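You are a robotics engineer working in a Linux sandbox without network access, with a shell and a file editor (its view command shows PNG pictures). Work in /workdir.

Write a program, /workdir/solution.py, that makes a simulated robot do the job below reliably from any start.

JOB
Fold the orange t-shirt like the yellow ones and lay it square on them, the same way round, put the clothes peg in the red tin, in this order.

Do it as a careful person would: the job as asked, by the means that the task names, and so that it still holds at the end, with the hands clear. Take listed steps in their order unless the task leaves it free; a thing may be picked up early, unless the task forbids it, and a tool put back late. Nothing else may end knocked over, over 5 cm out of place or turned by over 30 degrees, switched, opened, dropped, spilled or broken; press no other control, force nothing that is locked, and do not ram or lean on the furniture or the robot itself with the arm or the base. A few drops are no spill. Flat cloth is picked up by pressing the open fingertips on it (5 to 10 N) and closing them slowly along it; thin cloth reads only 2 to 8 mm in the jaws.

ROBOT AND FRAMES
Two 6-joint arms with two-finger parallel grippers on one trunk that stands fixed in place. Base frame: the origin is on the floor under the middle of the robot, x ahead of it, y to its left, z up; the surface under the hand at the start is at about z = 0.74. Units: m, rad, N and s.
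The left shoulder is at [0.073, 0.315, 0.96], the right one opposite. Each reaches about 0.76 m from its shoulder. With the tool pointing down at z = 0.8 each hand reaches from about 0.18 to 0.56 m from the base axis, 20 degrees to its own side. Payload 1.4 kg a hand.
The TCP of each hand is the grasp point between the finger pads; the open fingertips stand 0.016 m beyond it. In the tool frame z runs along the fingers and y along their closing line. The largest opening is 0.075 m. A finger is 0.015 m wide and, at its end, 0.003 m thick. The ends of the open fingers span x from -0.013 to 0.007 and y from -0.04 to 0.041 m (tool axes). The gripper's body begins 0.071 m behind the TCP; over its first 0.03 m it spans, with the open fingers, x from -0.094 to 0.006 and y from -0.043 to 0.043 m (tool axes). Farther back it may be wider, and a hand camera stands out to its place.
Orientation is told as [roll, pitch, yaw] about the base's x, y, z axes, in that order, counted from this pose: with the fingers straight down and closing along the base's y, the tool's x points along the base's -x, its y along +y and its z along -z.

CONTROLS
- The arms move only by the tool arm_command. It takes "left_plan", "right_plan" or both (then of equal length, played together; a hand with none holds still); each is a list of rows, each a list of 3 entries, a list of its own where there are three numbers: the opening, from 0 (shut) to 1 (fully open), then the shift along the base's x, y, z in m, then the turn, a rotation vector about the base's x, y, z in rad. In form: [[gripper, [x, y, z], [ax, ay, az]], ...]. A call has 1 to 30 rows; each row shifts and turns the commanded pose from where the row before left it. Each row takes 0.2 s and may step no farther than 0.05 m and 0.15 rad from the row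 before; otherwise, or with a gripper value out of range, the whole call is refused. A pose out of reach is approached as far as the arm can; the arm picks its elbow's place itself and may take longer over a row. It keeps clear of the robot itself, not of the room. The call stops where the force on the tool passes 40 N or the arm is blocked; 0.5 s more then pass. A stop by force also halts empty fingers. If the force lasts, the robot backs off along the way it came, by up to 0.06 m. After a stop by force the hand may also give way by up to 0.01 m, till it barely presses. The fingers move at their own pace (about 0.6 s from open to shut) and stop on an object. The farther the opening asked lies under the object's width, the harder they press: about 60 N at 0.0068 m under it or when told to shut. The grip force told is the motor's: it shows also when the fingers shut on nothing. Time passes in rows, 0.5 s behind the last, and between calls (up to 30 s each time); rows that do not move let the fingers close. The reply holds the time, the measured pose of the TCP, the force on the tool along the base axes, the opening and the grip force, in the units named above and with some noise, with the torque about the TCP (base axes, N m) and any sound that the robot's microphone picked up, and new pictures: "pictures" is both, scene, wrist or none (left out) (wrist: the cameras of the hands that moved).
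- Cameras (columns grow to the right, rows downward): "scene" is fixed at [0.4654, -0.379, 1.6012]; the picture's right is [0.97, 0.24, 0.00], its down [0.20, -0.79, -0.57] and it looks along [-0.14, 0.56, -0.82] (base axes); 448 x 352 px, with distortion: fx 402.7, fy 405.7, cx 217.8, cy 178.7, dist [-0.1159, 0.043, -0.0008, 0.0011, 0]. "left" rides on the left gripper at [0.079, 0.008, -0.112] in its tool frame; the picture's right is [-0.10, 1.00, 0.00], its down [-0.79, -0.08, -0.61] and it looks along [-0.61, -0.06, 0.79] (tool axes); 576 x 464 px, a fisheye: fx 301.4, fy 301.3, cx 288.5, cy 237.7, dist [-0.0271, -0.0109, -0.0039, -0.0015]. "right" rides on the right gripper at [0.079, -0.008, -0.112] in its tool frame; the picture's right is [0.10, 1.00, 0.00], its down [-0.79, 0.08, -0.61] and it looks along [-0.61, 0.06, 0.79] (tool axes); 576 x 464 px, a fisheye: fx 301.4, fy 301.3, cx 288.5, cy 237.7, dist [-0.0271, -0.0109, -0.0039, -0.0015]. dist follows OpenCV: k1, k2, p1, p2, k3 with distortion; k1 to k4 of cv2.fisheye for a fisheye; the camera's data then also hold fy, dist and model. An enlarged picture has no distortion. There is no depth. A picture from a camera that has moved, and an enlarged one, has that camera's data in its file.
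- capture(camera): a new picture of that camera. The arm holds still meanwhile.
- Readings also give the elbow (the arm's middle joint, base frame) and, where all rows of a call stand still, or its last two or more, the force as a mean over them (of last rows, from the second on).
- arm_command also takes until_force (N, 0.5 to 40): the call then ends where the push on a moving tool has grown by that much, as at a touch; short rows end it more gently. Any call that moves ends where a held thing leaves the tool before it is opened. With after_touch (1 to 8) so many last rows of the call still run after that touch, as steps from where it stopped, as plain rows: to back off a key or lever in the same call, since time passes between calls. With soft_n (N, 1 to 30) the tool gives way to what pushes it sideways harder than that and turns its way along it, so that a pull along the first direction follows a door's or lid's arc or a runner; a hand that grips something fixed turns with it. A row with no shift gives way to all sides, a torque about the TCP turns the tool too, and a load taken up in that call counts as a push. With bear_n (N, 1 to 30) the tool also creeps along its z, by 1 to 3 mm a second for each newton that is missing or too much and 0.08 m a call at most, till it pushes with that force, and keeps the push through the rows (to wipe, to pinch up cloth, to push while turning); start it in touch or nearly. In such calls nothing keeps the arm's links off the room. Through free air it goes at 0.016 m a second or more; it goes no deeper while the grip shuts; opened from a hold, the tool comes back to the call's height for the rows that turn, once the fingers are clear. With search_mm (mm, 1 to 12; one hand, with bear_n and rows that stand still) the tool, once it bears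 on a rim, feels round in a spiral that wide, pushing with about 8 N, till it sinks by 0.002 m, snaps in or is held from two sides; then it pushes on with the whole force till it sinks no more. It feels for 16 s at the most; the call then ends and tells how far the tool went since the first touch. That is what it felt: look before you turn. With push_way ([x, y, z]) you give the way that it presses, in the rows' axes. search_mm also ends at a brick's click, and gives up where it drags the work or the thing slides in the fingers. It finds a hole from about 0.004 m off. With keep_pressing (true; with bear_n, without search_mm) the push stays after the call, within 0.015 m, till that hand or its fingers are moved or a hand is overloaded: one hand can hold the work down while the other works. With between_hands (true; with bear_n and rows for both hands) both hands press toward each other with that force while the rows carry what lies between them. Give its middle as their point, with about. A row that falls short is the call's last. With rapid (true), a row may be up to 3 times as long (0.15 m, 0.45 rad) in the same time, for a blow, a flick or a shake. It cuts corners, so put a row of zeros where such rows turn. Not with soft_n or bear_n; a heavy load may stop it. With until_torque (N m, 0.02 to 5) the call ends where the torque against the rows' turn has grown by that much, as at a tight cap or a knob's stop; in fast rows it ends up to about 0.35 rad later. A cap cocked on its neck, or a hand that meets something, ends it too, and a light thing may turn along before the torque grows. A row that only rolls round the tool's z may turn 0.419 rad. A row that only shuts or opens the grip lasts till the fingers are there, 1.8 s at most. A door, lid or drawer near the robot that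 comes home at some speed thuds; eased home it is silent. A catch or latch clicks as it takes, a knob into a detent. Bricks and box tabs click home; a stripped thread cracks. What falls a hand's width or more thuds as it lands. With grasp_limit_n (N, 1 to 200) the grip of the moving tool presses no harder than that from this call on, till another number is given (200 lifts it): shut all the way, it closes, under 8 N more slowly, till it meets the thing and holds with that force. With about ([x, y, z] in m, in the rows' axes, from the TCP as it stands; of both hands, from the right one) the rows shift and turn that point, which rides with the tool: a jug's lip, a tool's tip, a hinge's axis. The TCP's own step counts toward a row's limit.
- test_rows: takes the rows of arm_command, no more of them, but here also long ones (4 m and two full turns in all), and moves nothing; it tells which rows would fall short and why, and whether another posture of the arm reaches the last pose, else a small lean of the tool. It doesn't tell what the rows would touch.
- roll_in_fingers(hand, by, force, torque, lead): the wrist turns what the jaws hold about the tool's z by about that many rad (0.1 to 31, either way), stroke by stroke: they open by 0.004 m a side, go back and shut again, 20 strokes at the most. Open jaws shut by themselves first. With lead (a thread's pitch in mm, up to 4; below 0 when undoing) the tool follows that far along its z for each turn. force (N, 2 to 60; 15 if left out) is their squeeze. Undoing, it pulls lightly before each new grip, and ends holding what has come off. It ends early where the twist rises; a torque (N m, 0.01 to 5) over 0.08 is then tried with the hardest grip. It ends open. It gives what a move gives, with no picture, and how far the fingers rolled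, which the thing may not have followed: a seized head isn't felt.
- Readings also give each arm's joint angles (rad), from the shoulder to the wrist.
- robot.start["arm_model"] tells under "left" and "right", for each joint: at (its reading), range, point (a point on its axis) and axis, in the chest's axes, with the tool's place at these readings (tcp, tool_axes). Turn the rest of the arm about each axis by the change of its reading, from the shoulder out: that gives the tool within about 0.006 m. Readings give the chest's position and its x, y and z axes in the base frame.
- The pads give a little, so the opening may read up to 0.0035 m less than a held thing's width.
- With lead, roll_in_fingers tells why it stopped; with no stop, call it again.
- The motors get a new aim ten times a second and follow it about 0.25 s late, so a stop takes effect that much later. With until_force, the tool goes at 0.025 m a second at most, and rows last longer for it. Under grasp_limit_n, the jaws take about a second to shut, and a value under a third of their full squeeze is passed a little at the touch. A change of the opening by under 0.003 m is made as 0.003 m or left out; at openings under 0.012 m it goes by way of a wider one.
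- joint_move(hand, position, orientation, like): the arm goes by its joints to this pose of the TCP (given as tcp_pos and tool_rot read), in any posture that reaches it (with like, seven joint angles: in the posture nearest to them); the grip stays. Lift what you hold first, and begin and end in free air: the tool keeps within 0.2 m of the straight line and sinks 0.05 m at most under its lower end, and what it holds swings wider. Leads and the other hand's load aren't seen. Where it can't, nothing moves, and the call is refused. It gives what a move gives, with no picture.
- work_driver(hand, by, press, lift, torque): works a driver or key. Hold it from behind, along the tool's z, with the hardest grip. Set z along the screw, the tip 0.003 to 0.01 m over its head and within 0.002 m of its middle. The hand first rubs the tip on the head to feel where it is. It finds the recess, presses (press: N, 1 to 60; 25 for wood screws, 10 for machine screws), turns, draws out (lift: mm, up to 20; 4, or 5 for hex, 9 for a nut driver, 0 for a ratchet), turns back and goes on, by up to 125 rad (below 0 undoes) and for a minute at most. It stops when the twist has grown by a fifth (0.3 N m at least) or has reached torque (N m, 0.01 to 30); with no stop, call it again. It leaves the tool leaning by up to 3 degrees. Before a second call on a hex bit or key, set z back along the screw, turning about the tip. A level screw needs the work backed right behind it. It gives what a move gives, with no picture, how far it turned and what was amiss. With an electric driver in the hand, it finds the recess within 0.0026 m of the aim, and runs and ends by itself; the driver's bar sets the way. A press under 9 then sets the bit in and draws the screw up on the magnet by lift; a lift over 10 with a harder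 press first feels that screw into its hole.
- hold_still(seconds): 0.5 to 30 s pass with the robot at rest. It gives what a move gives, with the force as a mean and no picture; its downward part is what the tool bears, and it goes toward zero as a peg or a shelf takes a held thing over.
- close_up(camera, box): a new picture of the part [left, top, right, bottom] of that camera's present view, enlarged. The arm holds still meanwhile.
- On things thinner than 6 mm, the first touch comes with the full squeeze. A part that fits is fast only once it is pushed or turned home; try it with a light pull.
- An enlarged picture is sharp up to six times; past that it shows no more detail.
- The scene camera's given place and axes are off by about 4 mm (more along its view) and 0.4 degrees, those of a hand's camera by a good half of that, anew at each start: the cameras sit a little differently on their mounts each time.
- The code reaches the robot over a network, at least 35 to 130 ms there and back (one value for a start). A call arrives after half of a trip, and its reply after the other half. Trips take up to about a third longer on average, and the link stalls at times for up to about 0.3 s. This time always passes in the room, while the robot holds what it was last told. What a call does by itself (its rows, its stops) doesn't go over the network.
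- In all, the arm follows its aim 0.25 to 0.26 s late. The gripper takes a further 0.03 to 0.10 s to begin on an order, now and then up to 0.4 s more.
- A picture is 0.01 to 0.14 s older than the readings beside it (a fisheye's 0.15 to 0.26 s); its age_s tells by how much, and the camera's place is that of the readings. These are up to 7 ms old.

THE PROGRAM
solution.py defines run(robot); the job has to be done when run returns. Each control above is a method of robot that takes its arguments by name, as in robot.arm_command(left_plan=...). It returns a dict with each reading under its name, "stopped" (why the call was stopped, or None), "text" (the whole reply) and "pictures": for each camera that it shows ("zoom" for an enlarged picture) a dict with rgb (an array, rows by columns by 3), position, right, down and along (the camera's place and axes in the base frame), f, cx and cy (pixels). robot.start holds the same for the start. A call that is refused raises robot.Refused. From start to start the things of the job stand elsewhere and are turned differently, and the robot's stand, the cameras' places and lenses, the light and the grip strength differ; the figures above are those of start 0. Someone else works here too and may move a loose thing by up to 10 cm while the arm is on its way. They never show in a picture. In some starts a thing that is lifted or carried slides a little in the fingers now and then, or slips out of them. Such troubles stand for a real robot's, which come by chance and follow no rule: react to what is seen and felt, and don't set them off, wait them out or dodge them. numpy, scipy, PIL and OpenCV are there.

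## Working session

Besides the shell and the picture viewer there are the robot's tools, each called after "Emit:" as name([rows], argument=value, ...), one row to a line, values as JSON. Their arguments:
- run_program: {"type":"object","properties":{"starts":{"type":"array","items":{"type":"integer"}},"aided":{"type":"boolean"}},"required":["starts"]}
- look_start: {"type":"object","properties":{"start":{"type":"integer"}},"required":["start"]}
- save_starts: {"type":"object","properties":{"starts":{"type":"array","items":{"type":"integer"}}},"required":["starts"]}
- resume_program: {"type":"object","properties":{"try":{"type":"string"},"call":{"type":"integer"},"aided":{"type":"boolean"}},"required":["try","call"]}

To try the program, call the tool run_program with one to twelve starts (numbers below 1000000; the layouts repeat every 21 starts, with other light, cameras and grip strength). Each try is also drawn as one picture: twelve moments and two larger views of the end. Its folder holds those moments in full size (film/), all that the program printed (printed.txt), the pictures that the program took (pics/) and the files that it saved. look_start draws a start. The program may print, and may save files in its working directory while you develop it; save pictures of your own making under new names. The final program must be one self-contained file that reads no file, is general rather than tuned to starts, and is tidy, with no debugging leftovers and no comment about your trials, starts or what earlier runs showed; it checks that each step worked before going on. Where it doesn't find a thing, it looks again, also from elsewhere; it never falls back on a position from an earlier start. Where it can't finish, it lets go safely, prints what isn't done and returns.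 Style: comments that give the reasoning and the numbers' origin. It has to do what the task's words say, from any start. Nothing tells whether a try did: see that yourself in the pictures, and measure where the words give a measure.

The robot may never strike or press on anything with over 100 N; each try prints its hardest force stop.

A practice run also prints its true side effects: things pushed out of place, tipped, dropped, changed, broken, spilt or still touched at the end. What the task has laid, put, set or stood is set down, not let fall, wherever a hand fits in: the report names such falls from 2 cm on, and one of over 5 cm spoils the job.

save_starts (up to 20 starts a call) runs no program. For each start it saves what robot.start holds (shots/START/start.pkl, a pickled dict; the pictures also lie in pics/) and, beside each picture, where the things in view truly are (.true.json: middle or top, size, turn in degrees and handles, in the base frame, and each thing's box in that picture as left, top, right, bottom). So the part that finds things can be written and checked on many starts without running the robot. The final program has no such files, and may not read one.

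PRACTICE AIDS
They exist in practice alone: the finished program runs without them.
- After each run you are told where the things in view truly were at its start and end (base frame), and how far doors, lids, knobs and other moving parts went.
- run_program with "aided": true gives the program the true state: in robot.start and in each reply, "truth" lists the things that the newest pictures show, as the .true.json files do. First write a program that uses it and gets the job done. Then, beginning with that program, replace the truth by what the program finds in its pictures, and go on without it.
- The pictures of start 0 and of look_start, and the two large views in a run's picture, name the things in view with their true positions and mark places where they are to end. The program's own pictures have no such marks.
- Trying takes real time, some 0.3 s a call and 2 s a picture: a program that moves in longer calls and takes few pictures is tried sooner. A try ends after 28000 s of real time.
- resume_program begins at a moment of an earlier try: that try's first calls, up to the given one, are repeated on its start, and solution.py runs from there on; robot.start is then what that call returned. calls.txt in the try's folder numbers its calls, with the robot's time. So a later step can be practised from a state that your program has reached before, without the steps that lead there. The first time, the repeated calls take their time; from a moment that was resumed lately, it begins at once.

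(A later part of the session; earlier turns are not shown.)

View /workdir/dev/o.png

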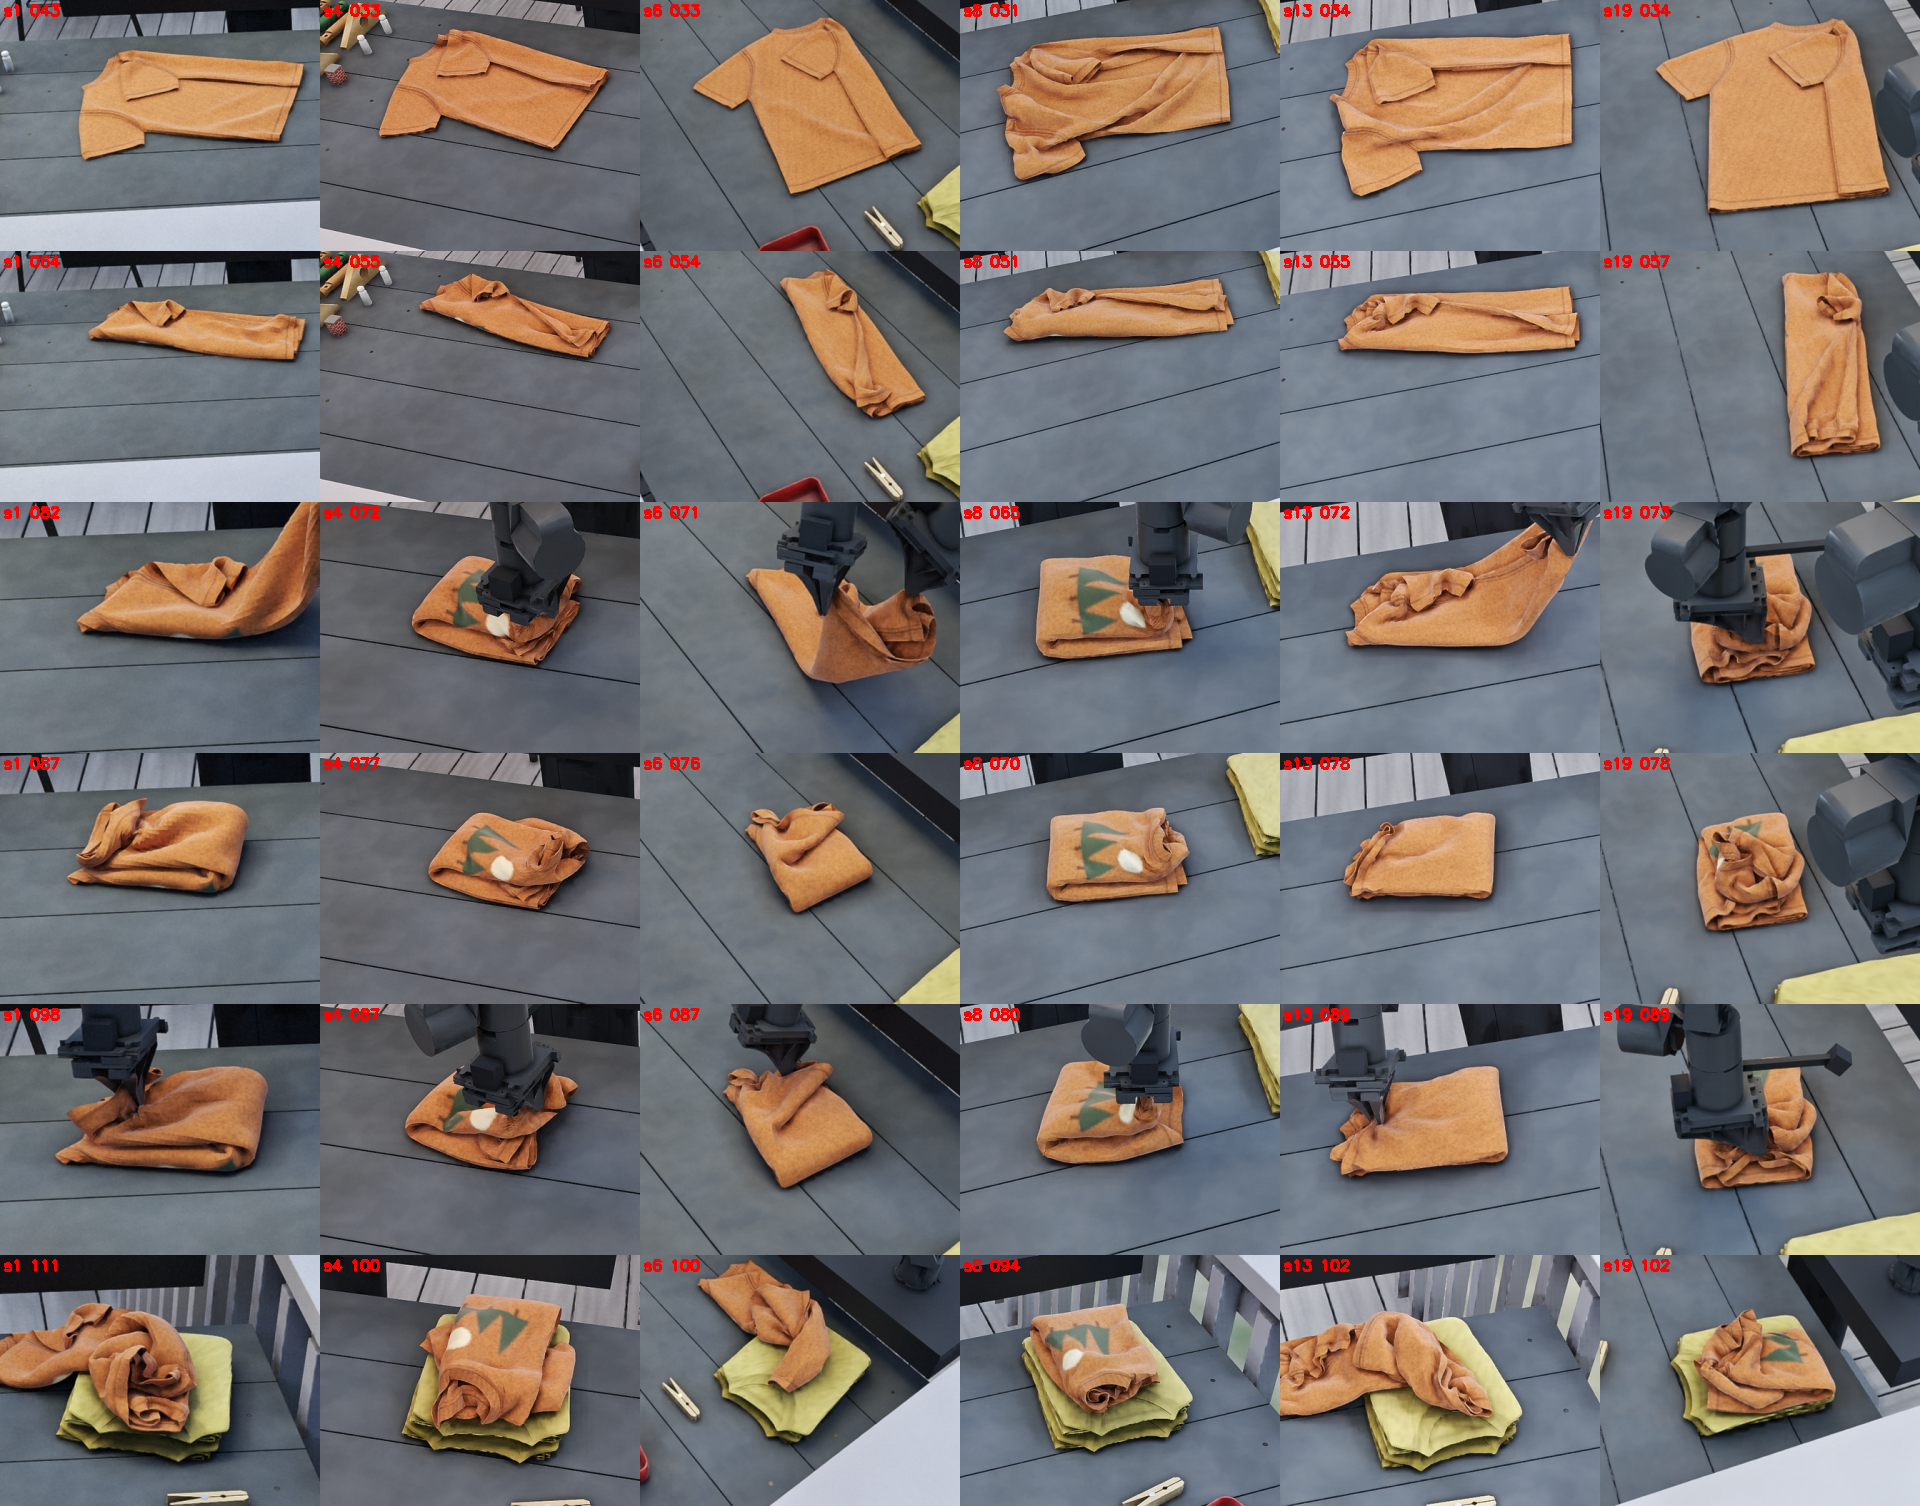

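```bash
cd /workdir/dev; ls; cat c4.py
```

```text
an14.py
an15.py
an16.py
an17.py
an18.py
an19.py
base.py
c2.py
c3.py
c4.py
cdata.pkl
cmodel.py
col.py
core.py
cpar.npy
cpar.pkl
d1.py
d2.py
d3.py
dbg.py
e1.py
e10.py
e11.py
e12.py
e13.py
e2.py
e3.py
e4.py
e5.py
e6.py
e7.py
e8.py
e9.py
f2.py
fake.py
fitc.py
fitc2.py
k1.py
log.sh
m_left0.png
m_left1.png
m_right0.png
m_right1.png
m_scene0.png
m_scene1.png
mk.sh
mk1.py
mock.py
mont.py
o.png
o1.py
o10.py
o2.py
o3.py
o4.py
o5.py
o6.py
o7.py
o8.py
o9.py
ov.py
pin.py
plot.py
reach.py
s1.py
s2.py
s3.py
sheet.py
v1.py
v2.py
v3.py
zs.py
zs2.py
import numpy as np, cv2
from scipy.spatial.transform import Rotation as Rot
SIDES=('left','right'); UP=np.array([0,0,1.]); TABLE=0.74; D=np.radians
DOWN=np.diag([-1.,1.,-1.]); TIP=np.array([-0.003,0,0.014])
BASE={'left':np.array([0.06,0.3,0.96]),'right':np.array([0.06,-0.3,0.96])}
def rot(v): return Rot.from_rotvec(v).as_matrix()
def rvec(R): return Rot.from_matrix(R).as_rotvec()
def tool(yaw=0.,pitch=0.,roll=0.): return rot([0,0,yaw])@rot([0,-pitch,0])@rot([roll,0,0])@DOWN
def unit(a): return np.array([np.cos(a),np.sin(a),0.])
def slerp(A,B,t): return rot(t*rvec(B@A.T))@A
def bearing(d): return np.arctan2(d[1],d[0])
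def flat(d): return np.hypot(d[0],d[1])
def joints(h,tip,R):
    w=tip-R@(TIP+[0.044,0,0.1663])-BASE[h]; z=R[...,2]; x=R[...,0]
    az=np.arctan2(w[...,1],w[...,0]); c,s=np.cos(az),np.sin(az)
    zr=z[...,0]*c+z[...,1]*s; pitch=np.arctan2(z[...,2],zr); q5=np.arcsin(np.clip(z[...,1]*c-z[...,0]*s,-1,1))
    r=np.hypot(w[...,0],w[...,1])-0.02-0.074*np.cos(pitch); up=w[...,2]-0.074*np.sin(pitch); d=np.hypot(r,up)
    q4=np.arctan2(up,r)-np.arccos(np.clip((d*d+0.2522**2-0.264**2)/(2*d*0.2522),-1,1))-0.24-pitch
    a=np.stack([np.sin(pitch)*c,np.sin(pitch)*s,-np.cos(pitch)],-1)
    q6=np.arctan2((np.cross(a,x)*z).sum(-1),(a*x).sum(-1))
    return d,q4,q5,q6
def strain(h,tip,R,spare):
    d,q4,q5,q6=joints(h,tip,R)
    return np.maximum.reduce([d-0.516+spare,0.1*(abs(q4)-1.54)+spare,0.1*(abs(q5)-1.54)+spare,0.1*(abs(q6)-2.06)+spare,0*d])
def lean(h,tip,R,spare=0.012):
    ax=np.cross(tip-BASE[h],UP); Rs=rot(np.arange(0,1.6,0.01)[:,None]*ax/np.linalg.norm(ax))@R
    e=strain(h,tip,Rs,spare); i=np.argmin(e+0.004*np.arange(len(e))*0.01)
    return Rs[i],e[i]-spare
def project(p,X):
    d=np.asarray(X,float)-p['position']
    x,y,z=d@p['right'],d@p['down'],d@p['along']
    fy=p.get('fy',p['f'])
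    if p.get('model')=='fisheye':
        r=np.hypot(x,y); t=np.arctan2(r,z); k=p['dist']
        td=t*(1+k[0]*t**2+k[1]*t**4+k[2]*t**6+k[3]*t**8); s=td/np.maximum(r,1e-9)
        u,v=x*s,y*s; ok=t<1.15
    else:
        ok=z>0.01; z=np.where(ok,z,1); u,v=x/z,y/z
        if 'dist' in p and p.get('model')=='radial':
            k1,k2,p1,p2,k3=p['dist']; r2=u*u+v*v; ok=ok&(r2<1.2); g=1+k1*r2+k2*r2**2+k3*r2**3
            u,v=u*g+2*p1*u*v+p2*(r2+2*u*u), v*g+p1*(r2+2*v*v)+2*p2*u*v
    return np.stack([np.where(ok,p['f']*u+p['cx'],-1e4),np.where(ok,fy*v+p['cy'],-1e4)],-1)
WRIST=np.array([0.044,0,0.1663]); UPPER,FORE,LINK=0.264,0.2522,0.074
def ik(h,p,R):
    w=p-R@WRIST-BASE[h]; az=bearing(w); r=unit(az); z=R[:,2]; x=R[:,0]
    pitch=np.arctan2(z[2],z@r); out=flat(w)-0.02-LINK*np.cos(pitch); up=w[2]-LINK*np.sin(pitch); d=min(np.hypot(out,up),UPPER+FORE-1e-6)
    el=np.arctan2(up,out)+np.arccos((d*d+UPPER**2-FORE**2)/(2*d*UPPER)); fo=np.arctan2(up,out)-np.arccos((d*d+FORE**2-UPPER**2)/(2*d*FORE))
    a=np.sin(pitch)*r-np.cos(pitch)*UP
    return np.array([az,el,fo-el,(pitch-fo+np.pi)%(2*np.pi)-np.pi,np.arcsin(np.clip(z@np.cross(UP,r),-1,1)),np.arctan2(np.cross(a,x)@z,a@x)])
def fk(h,q):
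    r=unit(q[0]); el,fo,pitch=np.cumsum(q[1:4]); ray=lambda t:np.cos(t)*r+np.sin(t)*UP
    z=np.cos(q[4])*ray(pitch)+np.sin(q[4])*np.cross(UP,r); a=ray(pitch-np.pi/2); x=np.cos(q[5])*a+np.sin(q[5])*np.cross(z,a)
    R=np.stack([x,np.cross(z,x),z],1)
    return BASE[h]+0.02*r+UPPER*ray(el)+FORE*ray(fo)+LINK*ray(pitch)+R@WRIST,R

def band(q): return np.array([0.006,0.016+0.016*np.cos(q[1]),0.017,0.0255,0.023,0.023])
SAG=np.array([0,0.004,0.004,0,0,0])
def order(h,q,slip): return fk(h,q+SAG+band(q)*slip)
PRESS=dict(push_way=[0,0,-1])
class Bot:
    def __init__(s,robot):
        s.r=robot; s.last=robot.start; s.cam=robot.start['pictures'].get('scene') or robot.capture(camera='scene')['pictures']['scene']
        s.grip={h:min(1.,s.last[h+'_width']/0.075) if s.last[h+'_width']>0.012 else 0. for h in SIDES}
        s.slip={h:np.zeros(6) for h in SIDES}; s.aim={h:order(h,s.q(h),0) for h in SIDES}; s.sure={h:False for h in SIDES}; s.quiet=False
    def pos(s,h): return np.array(s.last[h+'_tcp_pos'])
    def R(s,h): return Rot.from_euler('xyz',s.last[h+'_tool_rot']).as_matrix()@DOWN
    def tip(s,h): return s.pos(h)+s.R(h)@TIP
    def q(s,h): return ik(h,s.pos(h),s.R(h))
    def say(s,tag,hs,want=None):
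        L=s.last; mm=lambda x:(x*1000).round().astype(int).tolist()
        for h in hs:
            e='' if want is None else f"e={mm(s.tip(h)-want[h][0])} {np.degrees(rvec(s.R(h)@want[h][1].T)).round().astype(int).tolist()}"
            print(f"{L['time']:5.1f} {tag} {h[0]} {mm(s.tip(h))} r={np.degrees(L[h+'_tool_rot']).round().astype(int).tolist()} Fz={L[h+'_wrist_force'][2]} w={L[h+'_width']*1000:.1f}",e,L['stopped'] or '',*[f'!! {k[-20:]}: {v}' for k,v in L.items() if k.startswith(h+' ') and 'joints allow' not in k or 'sound' in k])
    def send(s,rows,slip=None,**kw):
        before={h:s.q(h) for h in rows}
        s.last=s.r.arm_command(**{h+'_plan':r for h,r in rows.items()},**kw)
        ok=not s.last['stopped'] and not any('out of reach' in k for k in s.last)
        for h in rows:
            s.grip[h]=rows[h][-1][0]; p,R=s.aim[h]; q=s.q(h)
            for _,d,t in rows[h]: p,R=p+d,rot(t)@R
            if 'bear_n' in kw:
                s.slip[h]=np.clip((ik(h,s.pos(h)-0.02*UP,s.R(h))-q)/0.006,-1,1); p,R=order(h,q,s.slip[h]); s.aim[h]=(p-0.005*UP,R); s.sure[h]=False
            elif not ok: s.slip[h]=np.zeros(6); s.aim[h]=(s.pos(h),s.R(h)); s.sure[h]=False
            elif slip:
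                s.slip[h]=slip[h]; p2,R2=order(h,q,slip[h]); k=0.6 if s.sure[h] else 1.; s.aim[h]=(p+k*(p2-p),slerp(R,R2,k)); s.sure[h]=True
            else: s.aim[h]=(p,R)
        return ok
    def plan(s,way,speed,turn,spare):
        hs=list(way); cur={h:(s.tip(h),s.R(h)) for h in hs}; q={h:s.q(h) for h in hs}; slip=dict(s.slip); aim=dict(s.aim); rows={h:[] for h in hs}; slips=[]
        for i in range(len(way[hs[0]])):
            end={h:(np.array(way[h][i][0],float),lean(h,np.array(way[h][i][0],float),way[h][i][1],spare)[0]) for h in hs}
            n=int(max(1,np.ceil(max(max(np.linalg.norm(end[h][0]-cur[h][0])/speed,np.linalg.norm(rvec(end[h][1]@cur[h][1].T))/turn) for h in hs)/0.2)))
            for j in range(1,n+1):
                d={}
                for h in hs:
                    t=cur[h][0]+(end[h][0]-cur[h][0])*j/n
                    R,e=lean(h,t,slerp(cur[h][1],end[h][1],j/n),spare)
                    if e>0: print('  unreachable',h,t.round(3),round(e,3))
                    q2=ik(h,t-R@TIP,R); slip[h]=np.clip(slip[h]+(q2-q[h])/0.006,-1,1); q[h]=q2
                    p,R=order(h,q2,slip[h]); d[h]=(p-aim[h][0],rvec(R@aim[h][1].T)); aim[h]=(p,R)
                m=int(np.ceil(max(max(np.linalg.norm(a)/0.049,np.linalg.norm(b)/0.148) for a,b in d.values())+1e-9))
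                for h in hs: rows[h]+=[[s.grip[h],(d[h][0]/m).tolist(),(d[h][1]/m).tolist()]]*m
                slips+=[dict(slip)]*m
            cur=end
        return rows,slips,end
    def move(s,tag='',speed=0.2,turn=0.65,tol=None,spare=0.014,kw={},**way):
        way={h:(w if isinstance(w,list) else [w]) for h,w in way.items()}
        rows,slips,end=s.plan(way,speed,turn,spare); ok=True
        for i in range(0,len(slips),30):
            ok=s.send({h:rows[h][i:i+30] for h in way},slips[i:i+30][-1] if i+30>=len(slips) else None,**kw)
            if not ok: break
        s.say(tag,way,end)
        for _ in range(2):
            if s.last['stopped']: break
            off={h:[end[h]] for h in way if not ok or tol and (np.linalg.norm(s.tip(h)-end[h][0])>tol or np.linalg.norm(rvec(s.R(h)@end[h][1].T))>6*tol)}
            if not off: break
            if not ok: spare+=0.01
            rows,slips,_=s.plan(off,min(speed,0.1),turn,spare)
            ok=s.send({h:r[:30] for h,r in rows.items()},slips[:30][-1],**kw); s.say(tag+'+',off,end)
        return ok
    def jaws(s,seq,creep=0.,**kw):
        n=max(len(v) for v in seq.values())
        ok=s.send({h:[[float(g),[0,0,creep],[0,0,0]] for g in list(v)+[v[-1]]*(n-len(v))] for h,v in seq.items()},**kw); s.say('jaws',seq); return ok
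    def touch(s,hs,n):
        for _ in range(3):
            z={h:s.tip(h)[2] for h in hs}
            s.jaws({h:[s.grip[h]]*4 for h in hs},bear_n=n,**PRESS)
            hs=[h for h in hs if s.last[h+'_wrist_force'][2]<0.55*n]
            if not hs: break
    def zoom(s,pts):
        p=s.cam; uv=project(p,np.array(pts,float)); H,W=p['rgb'].shape[:2]
        a=np.clip(uv.min(0),0,[W-20,H-20]); b=np.clip(uv.max(0),a+20,[W,H])
        return s.r.close_up(camera='scene',box=[int(a[0]),int(a[1]),int(b[0]),int(b[1])])['pictures']['zoom']
    def near(s,c,d=0.1): return s.zoom([np.array(c)+d*np.array([i,j,k]) for i in(-1,1) for j in(-1,1) for k in(-.2,.2)])
    def wrist(s,h): return s.r.capture(camera=h)['pictures'][h]
def frame(t):
    c=np.array(t['own_corners']); o=(c[0]+c[1])/2; u=np.array(t['neck'])-o; u[2]=0; u/=np.linalg.norm(u); return o,u,np.cross(UP,u),np.arctan2(u[1],u[0])
```

```bash
cd /workdir/dev; cat dbg.py v1.py v3.py
```

```text
import builtins
def print(*a,**k):
    with open('log.txt','a') as f: builtins.print(*a,file=f)
def things(robot,name): return [t for t in robot.capture(camera='scene')['truth'] if t['name'].startswith(name)]
NECKS= [[0.661, -0.06], [0.698, -0.138], [0.635, -0.036], [0.613, -0.184], [0.692, -0.062], [0.645, -0.166], [0.653, -0.164], [0.663, -0.164], [0.661, -0.129], [0.631, -0.162], [0.632, -0.186], [0.688, -0.077], [0.626, -0.223], [0.764, -0.159], [0.64, -0.099], [0.63, -0.126], [0.654, -0.041], [0.704, -0.151], [0.619, -0.1], [0.702, -0.043], [0.639, -0.024]]
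def layout(robot): return int(np.argmin(np.linalg.norm(np.array(NECKS)-[t for t in robot.start['truth'] if t['name'].startswith('orange')][0]['neck'][:2],axis=1)))
from scipy import ndimage as ndi
def sample(pic,X,img=None):
    uv=project(pic,X).astype(np.float32); img=pic['rgb'] if img is None else img; H,W=img.shape[:2]
    seen=(uv[...,0]>=0)&(uv[...,0]<=W-1)&(uv[...,1]>=0)&(uv[...,1]<=H-1)
    return cv2.remap(img,uv[...,0],uv[...,1],cv2.INTER_LINEAR),seen
def patch(o,a,us,vs,res=0.002):
    U,V=np.meshgrid(np.arange(*us,res),np.arange(*vs,res),indexing='ij')
    return o+U[...,None]*unit(a)+V[...,None]*unit(a+np.pi/2),U,V
def grey(pic):
    c,seen=sample(pic,patch(np.array([0,0,TABLE]),0,(0.22,0.78),(-0.45,0.43),0.01)[0]); c=c[seen].astype(float)
    c=c[(c.max(1)-c.min(1)<0.33*c.max(1))&(c.max(1)>50)]
    return np.median(c,0)
def hsv(c,g):
    h=cv2.cvtColor((c/g).astype(np.float32),cv2.COLOR_RGB2HSV); return (h[...,0]+60)%360-60,h[...,1],h[...,2]
def orange(c,g):
    h,s,v=hsv(c,g); return (h>14)&(h<35.5)&(s>0.42)&(v>0.6)
def biggest(m):
    l,n=ndi.label(ndi.binary_opening(m))
    return ndi.binary_fill_holes(l==1+np.argmax(np.bincount(l.ravel())[1:])) if n else m&False
HALF=[(0,0),(0,0.167),(0.266,0.167),(0.248,0.203),(0.343,0.260),(0.412,0.147),(0.453,0.054),(0.439,0)]
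SHIRT=np.array(HALF+[(u,-v) for u,v in HALF[-2:0:-1]])
class Frame:
    def __init__(s,o,a): s.o=np.array([o[0],o[1],TABLE]); s.a=a; s.u=unit(a); s.v=unit(a+np.pi/2)
    def at(s,u,v,z=0.): return s.o+u*s.u+v*s.v+z*UP
    def of(s,P): return np.array([(P-s.o)@s.u,(P-s.o)@s.v])
    def __repr__(s): return f'F({s.o[0]:.3f},{s.o[1]:.3f},{np.degrees(s.a):.1f})'
def evidence(pic,X,G):
    c,seen=sample(pic,X); h,s,v=hsv(c,G)
    return seen*(orange(c,G).astype(np.float32)-((s<0.3)&(v>0.5)))
def match(pic,G,shape,F,centre,radius,shift,turns=(0.,),res=0.002,z=0.003,pull=0.):
    n,m=int(radius/res),int(shift/res); big=np.zeros((2*(n+m)+1,)*2,np.float32)
    cv2.fillPoly(big,[(((shape-centre)/res+n+m)[:,::-1]*16).round().astype(np.int32)],1,shift=4)
    C=F.at(*centre,z); k=np.arange(-m,m+1)*res; best=None; span=(-n*res,(n+0.5)*res)
    for t in turns:
        X,U,V=patch(C,F.a+t,span,span,res); E=(evidence(pic,X,G)*(np.hypot(U,V)<radius)).astype(np.float32)
        S=cv2.matchTemplate(big,E,cv2.TM_CCORR)*res**2-pull*(k[:,None]**2+k**2+(radius*t)**2)
        i,j=np.unravel_index(S.argmax(),S.shape)
        if best is None or S[i,j]>best[0]:
            inside=big[i:i+2*n+1,j:j+2*n+1]>0
            best=(S[i,j],Frame(Frame(C,F.a+t).at(-k[i]-centre[0],-k[j]-centre[1]),F.a+t),(E[inside]>0).sum()*res**2,((E[inside]<0).sum()+(E[~inside]>0).sum())*res**2)
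    return best[1:]
def find_shirt(pic,G):
    F=match(pic,G,SHIRT,Frame([0.25,-0.14],0),(0.22,0),0.45,0.2,np.arange(-0.7,0.71,0.05),0.006)[0]
    return match(pic,G,SHIRT,F,(0.22,0),0.33,0.02,np.arange(-0.05,0.051,0.01))
def cloth(pic,G,F,us,vs,z):
    X,U,V=patch(F.at(0,0,z),F.a,us,vs); c,seen=sample(pic,X); return biggest(orange(c,G)&seen),seen,U,V
def border(m,seen,A,B,span,sign):
    "line B=c0+c1*A along the mask's low (sign -1) or high side; A runs along axis 0"
    pts=[]
    for i in np.flatnonzero((A[:,0]>span[0])&(A[:,0]<span[1])&m.any(1)):
        j=np.flatnonzero(m[i])[0 if sign<0 else -1]
        if 1<j<m.shape[1]-2 and seen[i,j+2*sign]: pts.append((A[i,0],B[i,j]+sign*0.001))
    if len(pts)<10: return None
    a,b=np.array(pts).T; w=np.ones(len(a))
    for _ in range(6): c=np.polyfit(a,b,1,w=w); e=b-np.polyval(c,a); w=1/np.sqrt(1+(e/0.003)**2)
    return np.poly1d(c)
def outline(pic,G,F,r=0.2,z=0.012):
    m,seen,U,V=cloth(pic,G,F,(-r,r),(-r,r),z); P=np.stack([U[m],V[m]],1); ts=np.arange(-0.5,0.5,0.01)
    def ext(t): q=P@np.array([[np.cos(t),-np.sin(t)],[np.sin(t),np.cos(t)]]); return np.percentile(q,[1,99],axis=0)
    t=ts[np.argmin([np.prod(np.diff(ext(t),axis=0)) for t in ts])]; e=ext(t); size=(e[1]-e[0])/0.98
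    F=Frame(Frame(F.o,F.a+t).at(*e.mean(0)),F.a+t); print('outline',F,size.round(3).tolist(),'fill',round(m.sum()*4e-6/np.prod(size),3))
    return F,size
```

```bash
cd /workdir/dev; cat s3.py e13.py; cat zs2.py ov.py mk.sh log.sh
```

```text
def stand(h,P,yaw,spare=0.018,least=0.):
    az=bearing(P-BASE[h]); best=None
    for k in np.arange(0,1.01,0.1):
        y=yaw+k*((az-yaw+np.pi)%(2*np.pi)-np.pi)
        for p in np.arange(least,1.3,0.03):
            if max(strain(h,P+z*UP,tool(y,p),spare) for z in (0,0.04))<=0:
                c=p+0.7*abs(y-yaw)
                if best is None or c<best[0]: best=(c,tool(y,p))
                break
    return best[1] if best else tool(az,1.2)
def both(b,tag,ls,**k): return b.move(tag,left=[l[0] for l in ls],right=[l[1] for l in ls],**k)
PARK={'left':(np.array([0.3,0.36,0.95]),tool(0)),'right':(np.array([0.22,-0.52,0.93]),tool(-0.9))}
def park(b,hs=SIDES,d=0*UP):
    b.move('park',speed=0.22,**{h:[(b.tip(h)+0.04*UP+d,b.R(h)),(np.r_[(b.tip(h)+d)[:2],0.88],b.R(h)),PARK[h]] for h in hs})
def pinch(b,shape,F,op=0.5,n=7,thick=0.,search=0.03,**tg):
    "tg: hand=((u,v),R)"
    at={}; P={h:F.at(*tg[h][0]) for h in tg}; todo=list(tg)
    for h in tg: b.grip[h]=op
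    b.move('above',**{h:[(P[h]+(0.035+thick)*UP,tg[h][1])]*2 for h in tg})
    if shape is not None:
        for h in tg:
            F2,good,bad=match(b.wrist(h),b.G[h],shape,F,np.array(tg[h][0]),0.07,search,(-.1,-.05,0,.05,.1),z=0.007+thick/2,pull=0.1)
            d=F2.at(*tg[h][0])-P[h]; print('  seen',h[0],(d[:2]*1000).round().tolist(),round(good*1e4),round(bad*1e4)); P[h]=P[h]+d
    for k in range(3):
        b.move('near',speed=0.1,tol=0.005,**{h:(P[h]+(0.015+thick)*UP,tg[h][1]@rot([[0,0.04,-0.04][k],0,0])) for h in todo})
        b.touch(todo,n); at.update({h:b.tip(h) for h in todo})
        for h in todo: b.wrist(h)
        b.jaws({h:list(np.linspace(op,0,int(op*14)+3)[1:])+[0,0] for h in todo},creep=-0.0002,bear_n=n,**PRESS)
        b.held.update({h:b.tip(h) for h in todo})
        b.move('up',speed=0.1,**{h:(b.tip(h)+0.015*UP,b.R(h)) for h in todo})
        todo=[h for h in todo if b.last[h+'_width']<0.0012]
        if not todo: return at
        print('MISS',todo); b.jaws({h:[op] for h in todo})
    raise Stuck('pinch')
class Stuck(Exception): pass
def op1(b,F,V):
    B=BASE['right']; ph,ps=(0.028,0.0945),(0.395,0.0945); Ph,Ps=F.at(*ph),F.at(*ps); a=F.a; d=0
    while flat(Ps-d*F.u-B)>0.61 and (Ph-d*F.u)[0]>0.21: d+=0.005
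    b.grip={h:0.5 for h in SIDES}
    b.move('clear',speed=0.24,left=[(np.array([0.3,0.25,0.95]),tool(0)),(Ph+0.06*UP,tool(a,-0.3))],right=[(np.array([0.38,-0.2,0.93]),tool(0,0.3)),(np.array([0.52,-0.28,0.87]),tool(0,0.6))])
    at=pinch(b,SHIRT,F,left=(ph,tool(a,-0.3)))
    b.move('pull',speed=0.1,left=(b.held['left']-d*F.u+0.015*UP,tool(a-0.3,-0.3,-0.6)))
    if d: F=match(b.near(F.at(0.3-d,0.05),0.22),b.G['scene'],SHIRT,Frame(F.o-d*F.u,a),np.array((0.36,0.05)),0.22,0.05,np.arange(-0.2,0.21,0.02))[0]; print('pulled',round(d,3),F)
    Ps=F.at(*ps); pinch(b,SHIRT,F,right=(ps,stand('right',Ps,bearing(Ps-B))))
    al=D(-100); S=Frame(np.array([0.28,-0.28,0])-ps[0]*unit(al),al); u,v=S.u,S.v
    P0=b.tip('left'); d=b.tip('right')-P0; a0=bearing(d); print('L0',np.linalg.norm(d).round(3)); M0=P0+d/2; M0[2]=TABLE; L=V['L']
    def line(M,ang,k,dz=0.):
        e=unit(ang)*np.sqrt(L*L-dz*dz)/2+dz/2*UP
        return (M-e,tool(ang+0.3*k,-0.2*(1-k),-0.6*(1-k))),(M+e,tool(ang+0.3+0.3*k,D(35)*(1-k)))
    Me=S.at((ph[0]+ps[0])/2,0); M1=Me+0.355*v
    both(b,'lift',[line(M0+0.09*UP+[0,0.02,0],a0-0.08,0)]+[line(M0+(M1-M0)*k*k+(0.1+0.235*min(1,k*1.6))*UP,a0+(al+0.25-a0)*k,k,0.07*k) for k in (0.2,0.4,0.6,0.8,1)],speed=0.15)
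    both(b,'lay',[line(Me+0.225*v+0.25*UP,al+0.15,1,0.045),line(Me+0.1*v+0.125*UP,al+0.04,1,0.02),line(Me+0.015*UP,al,1)],speed=0.1)
    b.jaws({h:[0.35] for h in SIDES}); park(b,d=-0.01*v)
    return S
def region(S): return [S.at(i,j) for i in(-0.04,0.47) for j in(-0.06,0.37)]
def op2(b,S,V):
    pic=b.zoom(region(S)); G=b.G['scene']
    F,good,bad=match(pic,G,SHIRT,Frame(S.at(0,0.07),S.a),np.array((0.2,0.22)),0.26,0.06,np.arange(-0.2,0.21,0.02)); print('back',F,S.of(F.o).round(3),round(good*1e4),round(bad*1e4))
    m,seen,U,W=cloth(pic,G,F,(-0.05,0.48),(-0.2,0.3),0.005)
    near=border(m,seen,U,W,(0.02,0.36),-1); far=border(m,seen,U,W,(0.02,0.22),1); hem=border(m.T,seen.T,W.T,U.T,(-0.06,0.15),-1)
    print('near',near([0,0.4]).round(3),'far',far([0,0.25]).round(3),'hem',hem([-0.09,0.16]).round(3))
    width=np.clip(far(0.1)-near(0.1)-0.08,0.172,0.195); print('width',width.round(3))
    tg={'left':(0.03,0.167-V['edge']),'right':(0.315,0.21)}
    Rs={h:stand(h,F.at(*tg[h]),F.a+1.45) for h in SIDES}; b.grip={h:0.5 for h in SIDES}
    b.move('go',speed=0.22,**{h:(F.at(*tg[h],0.1),Rs[h]) for h in SIDES})
    pinch(b,SHIRT,F,**{h:(tg[h],Rs[h]) for h in SIDES})
    way={}
    for h,top,R1 in (('left',V['top'],rot(F.u*V['turn'])@Rs['left']),('right',V['top']+0.035,tool(F.a+1.45))):
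        pu,pv=tg[h]; P=b.held[h]; end=F.at(pu,2*(near(pu)+width)-pv-V['over'],0.02); ts=np.pi*np.array([.3,.45,.6,.8,1])
        way[h]=[(P+(end-P)*(1-np.cos(t))/2+(top-0.012)*np.sin(t)*UP,slerp(Rs[h],R1,t/np.pi)) for t in ts]
    b.move('fold',speed=0.08,**way)
    b.jaws({h:[0.35] for h in SIDES}); park(b,d=-0.015*F.v)
    pic=b.zoom(region(S)); m,seen,U,W=cloth(pic,G,F,(-0.05,0.5),(-0.2,0.3),0.005)
    near=border(m,seen,U,W,(0.02,0.36),-1); far=border(m,seen,U,W,(0.02,0.36),1); hem=border(m.T,seen.T,W.T,U.T,(near(0)+0.02,far(0)-0.02),-1)
    print('STRIP near',near([0,0.4]).round(3),'far',far([0,0.4]).round(3),'hem',hem([-0.09,0.09]).round(3),'end',U[m].max().round(3))
    mid=(near+far)/2; return Frame(F.at(hem(mid(0)),mid(0)),F.a+np.arctan(mid[1])),(far-near)([0,0.4])
def strip(w): return np.array([(0,w[0]/2),(0.435,w[1]/2),(0.453,0.054),(0.439,0),(0.453,-0.054),(0.435,-w[1]/2),(0,-w[0]/2)])
def hem_over(b,F,w,V):
    tg={'left':((0.03,0.022-w[0]/2),tool(D(-60),D(42))),'right':((0.03,w[0]/2-0.022),tool(D(40),D(30)))}; b.grip={h:0.5 for h in SIDES}
    b.move('go',speed=0.22,**{h:(F.at(*tg[h][0],0.1),tg[h][1]) for h in SIDES})
    pinch(b,strip(w),F,thick=0.003,**tg)
    def pair(u,z,k=0): return [(F.at(u,tg[h][0][1]*0.95,z),tg[h][1]) for h in SIDES]
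    both(b,'lift',[pair(0.02,0.08),pair(0.0,0.2)],speed=0.08)
    pic=b.near(F.at(0.2,0),0.16); m,seen,U,W=cloth(pic,b.G['scene'],F,(0.1,0.5),(-0.15,0.15),0.005); end=np.percentile(U[m&(abs(W)<0.03)],99); print('collar end',end.round(3))
    e=end-V['short']
    both(b,'over',[pair(e-0.15,0.17),pair(e-0.06,0.1),pair(e,0.028)],speed=0.08)
    b.jaws({h:[0.35] for h in SIDES}); park(b,d=0.015*F.u)
    return Frame(F.at(end-0.11,0),F.a)
def collar_over(b,F,w,V):
    h='right'; p=(V['cu'],0); R=tool(F.a+np.pi/2); b.grip[h]=V['cop']
    b.move('go',speed=0.22,right=(F.at(*p,0.1),R))
    pinch(b,strip(w),F,op=V['cop'],thick=0.005,right=(p,R)); top=V['ctop']; end=0.44-V['cu']-V['short']
    b.move('over',speed=0.08,right=[(F.at(p[0]-0.03,0,0.07),R),(F.at(0.28,0,top),R),(F.at(0.16,0,top),R),(F.at(end+0.04,0,0.07),R),(F.at(end,0,0.03),R)])
    b.near(F.at(0.1,0),0.15)
    b.jaws({h:[0.5]}); b.move('off',speed=0.1,right=(b.tip(h)+0.06*UP-0.01*F.u,b.R(h))); park(b,[h])
    return Frame(F.at(0.11,0),F.a+np.pi)
def transfer(b,F,size,T,flip,V):
    h='left'; op=V['top4']; p=(size[0]/2-0.008-op*0.0375,0); P=F.at(*p); s=1 if np.sin(F.a)<0 else -1; R=stand(h,P,F.a+s*np.pi/2); b.grip[h]=op
    b.move('go',speed=0.22,left=(P+0.1*UP,R))
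    pinch(b,None,F,op=op,n=V['n4'],thick=0.01,left=(p,R)); b.near(F.o,0.15); Lg=size[0]/2+p[0]
    b.move('lift',speed=0.08,left=[(F.at(p[0]-0.03,0,0.1),R),(F.at(p[0]-0.1,0,Lg+0.01),R),(F.at(p[0]-0.1,0,Lg+0.08),R)]); b.near(F.at(0,0,0.12),0.16)
    R=tool(T.a-np.pi/2+0.1); n=-0.115
    b.move('carry',speed=0.15,tol=0.006,left=(T.at(n+V['land'],0,0.042+Lg+0.04),R)); b.near(T.at(-0.1,0,0.14),0.16)
    b.move('lay',speed=0.06,left=[(T.at(n+V['land'],0,0.042+Lg-0.02),R),(T.at(n+0.55*Lg,0,0.042+0.72*Lg),R),(T.at(n+0.88*Lg,0,0.042+0.4*Lg),R),(T.at(n+Lg,0,0.042+0.03),R)]); b.near(T.at(0,0,0.05),0.16)
    b.jaws({h:[0.3,0.5]}); b.move('off',speed=0.08,left=[(b.tip(h)+0.015*T.u+0.04*UP,b.R(h)),(b.tip(h)+0.015*T.u+0.1*UP,b.R(h))])
    b.move('away',speed=0.22,left=(np.array([0.27,0.02,0.99]),tool(-1.2)))
    pic=b.near(T.at(0,0,0.045),0.16); Q,sz=outline(pic,b.G['scene'],T,z=0.052); print('FINAL',T.of(Q.o).round(3),round(np.degrees(Q.a-T.a)),sz.round(3))
def run(robot):
    b=Bot(robot); b.held={}; lay=layout(robot); k=[1,3,4,6,8,11,13,17,19,2,9,10].index(lay); b.G={c:grey(p) for c,p in robot.start['pictures'].items()}
    V=dict(L=[0.367,0.375][k%2],edge=[0.018,0.025][k//2%2],top=[0.05,0.065][k//4%2],turn=[0.1,0.45][k%2],over=[0.01,0.02,0.03][k%3],short=0.02,cu=[0.40,0.39][k%2],cop=[0.7,1.][k%2],ctop=[0.09,0.14][k//2%2],top4=[0.75,1.][k//3%2],n4=8,land=0.03); print(V)
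    t=max([t for t in robot.start['truth'] if t['name'].startswith('folded')],key=lambda t:t['centre'][2]); T=Frame(t['centre'],D(t['yaw']+90))
    try:
        S=op1(b,find_shirt(b.cam,b.G['scene'])[0],V); F,w=op2(b,S,V); flip=k%3==0
        F=(hem_over if flip else collar_over)(b,F,w,V); F,size=outline(b.near(F.o,0.17),b.G['scene'],F)
        transfer(b,F,size,T,flip,V)
    except Stuck as e: print('STUCK',e)
"zs2.py RUN starts idxs [W] [kind]: one column per start"
import sys,glob,cv2,numpy as np
W=int(sys.argv[4]) if len(sys.argv)>4 else 280; H=int(W*352/448); kind=sys.argv[5] if len(sys.argv)>5 else 'zoom'
cols=[]
for s in sys.argv[2].split(','):
    fs=sorted(glob.glob(f'/workdir/runs/{int(sys.argv[1]):03d}_start{s}/pics/*{kind}.png')); ims=[]
    for n in sys.argv[3].split(','):
        try: f=fs[int(n)]; im=cv2.resize(cv2.imread(f),(W,H),interpolation=cv2.INTER_AREA); cv2.putText(im,f's{s} '+f.split('/')[-1][:3],(3,15),0,0.5,(0,0,255),2)
        except IndexError: im=np.zeros((H,W,3),np.uint8)
        ims.append(im)
    cols.append(np.vstack(ims))
cv2.imwrite('/workdir/dev/o.png',np.hstack(cols))
"ov.py RUN starts box(x0,x1,y0,y1,z) idx(list of zoom indices) [W]"
import sys,glob
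from base import *
x0,x1,y0,y1,z=map(float,sys.argv[3].split(',')); W=int(sys.argv[5]) if len(sys.argv)>5 else 420
rows=[]
for s in sys.argv[2].split(','):
    fs=sorted(glob.glob(f'/workdir/runs/{int(sys.argv[1]):03d}_start{s}/pics/*zoom.png')); ims=[]
    for n in sys.argv[4].split(','):
        p=loadpic(fs[int(n)][:-4]); res=(y1-y0)/W
        im=grid(ortho(p,z,x0,x1,y0,y1,res),x0,x1,y0,y1,res,0.05); cv2.putText(im,f's{s} {fs[int(n)][-12:-9]}',(40,28),0,0.5,(255,0,0),2); ims.append(im)
    rows.append(ims)
if len(rows[0])==1:
    ims=[r[0] for r in rows]; c=max(1,1400//W)
    if len(ims)>c:
        while len(ims)%c: ims.append(0*ims[0])
    rows=[ims[i:i+c] for i in range(0,len(ims),c)]
save('/workdir/dev/o.png',np.vstack([np.hstack(r) for r in rows]))
#!/bin/bash
cd /workdir/dev; cat "$@" > ../solution.py; date
#!/bin/bash
d=/workdir/runs/$(printf %03d $1)_start$2; cat $d/log.txt $d/printed.txt 2>/dev/null | sed -e 's/, /,/g' -e 's/  */ /g' -e 's/as far as the arm can: //' | cut -c1-${3:-230}
```

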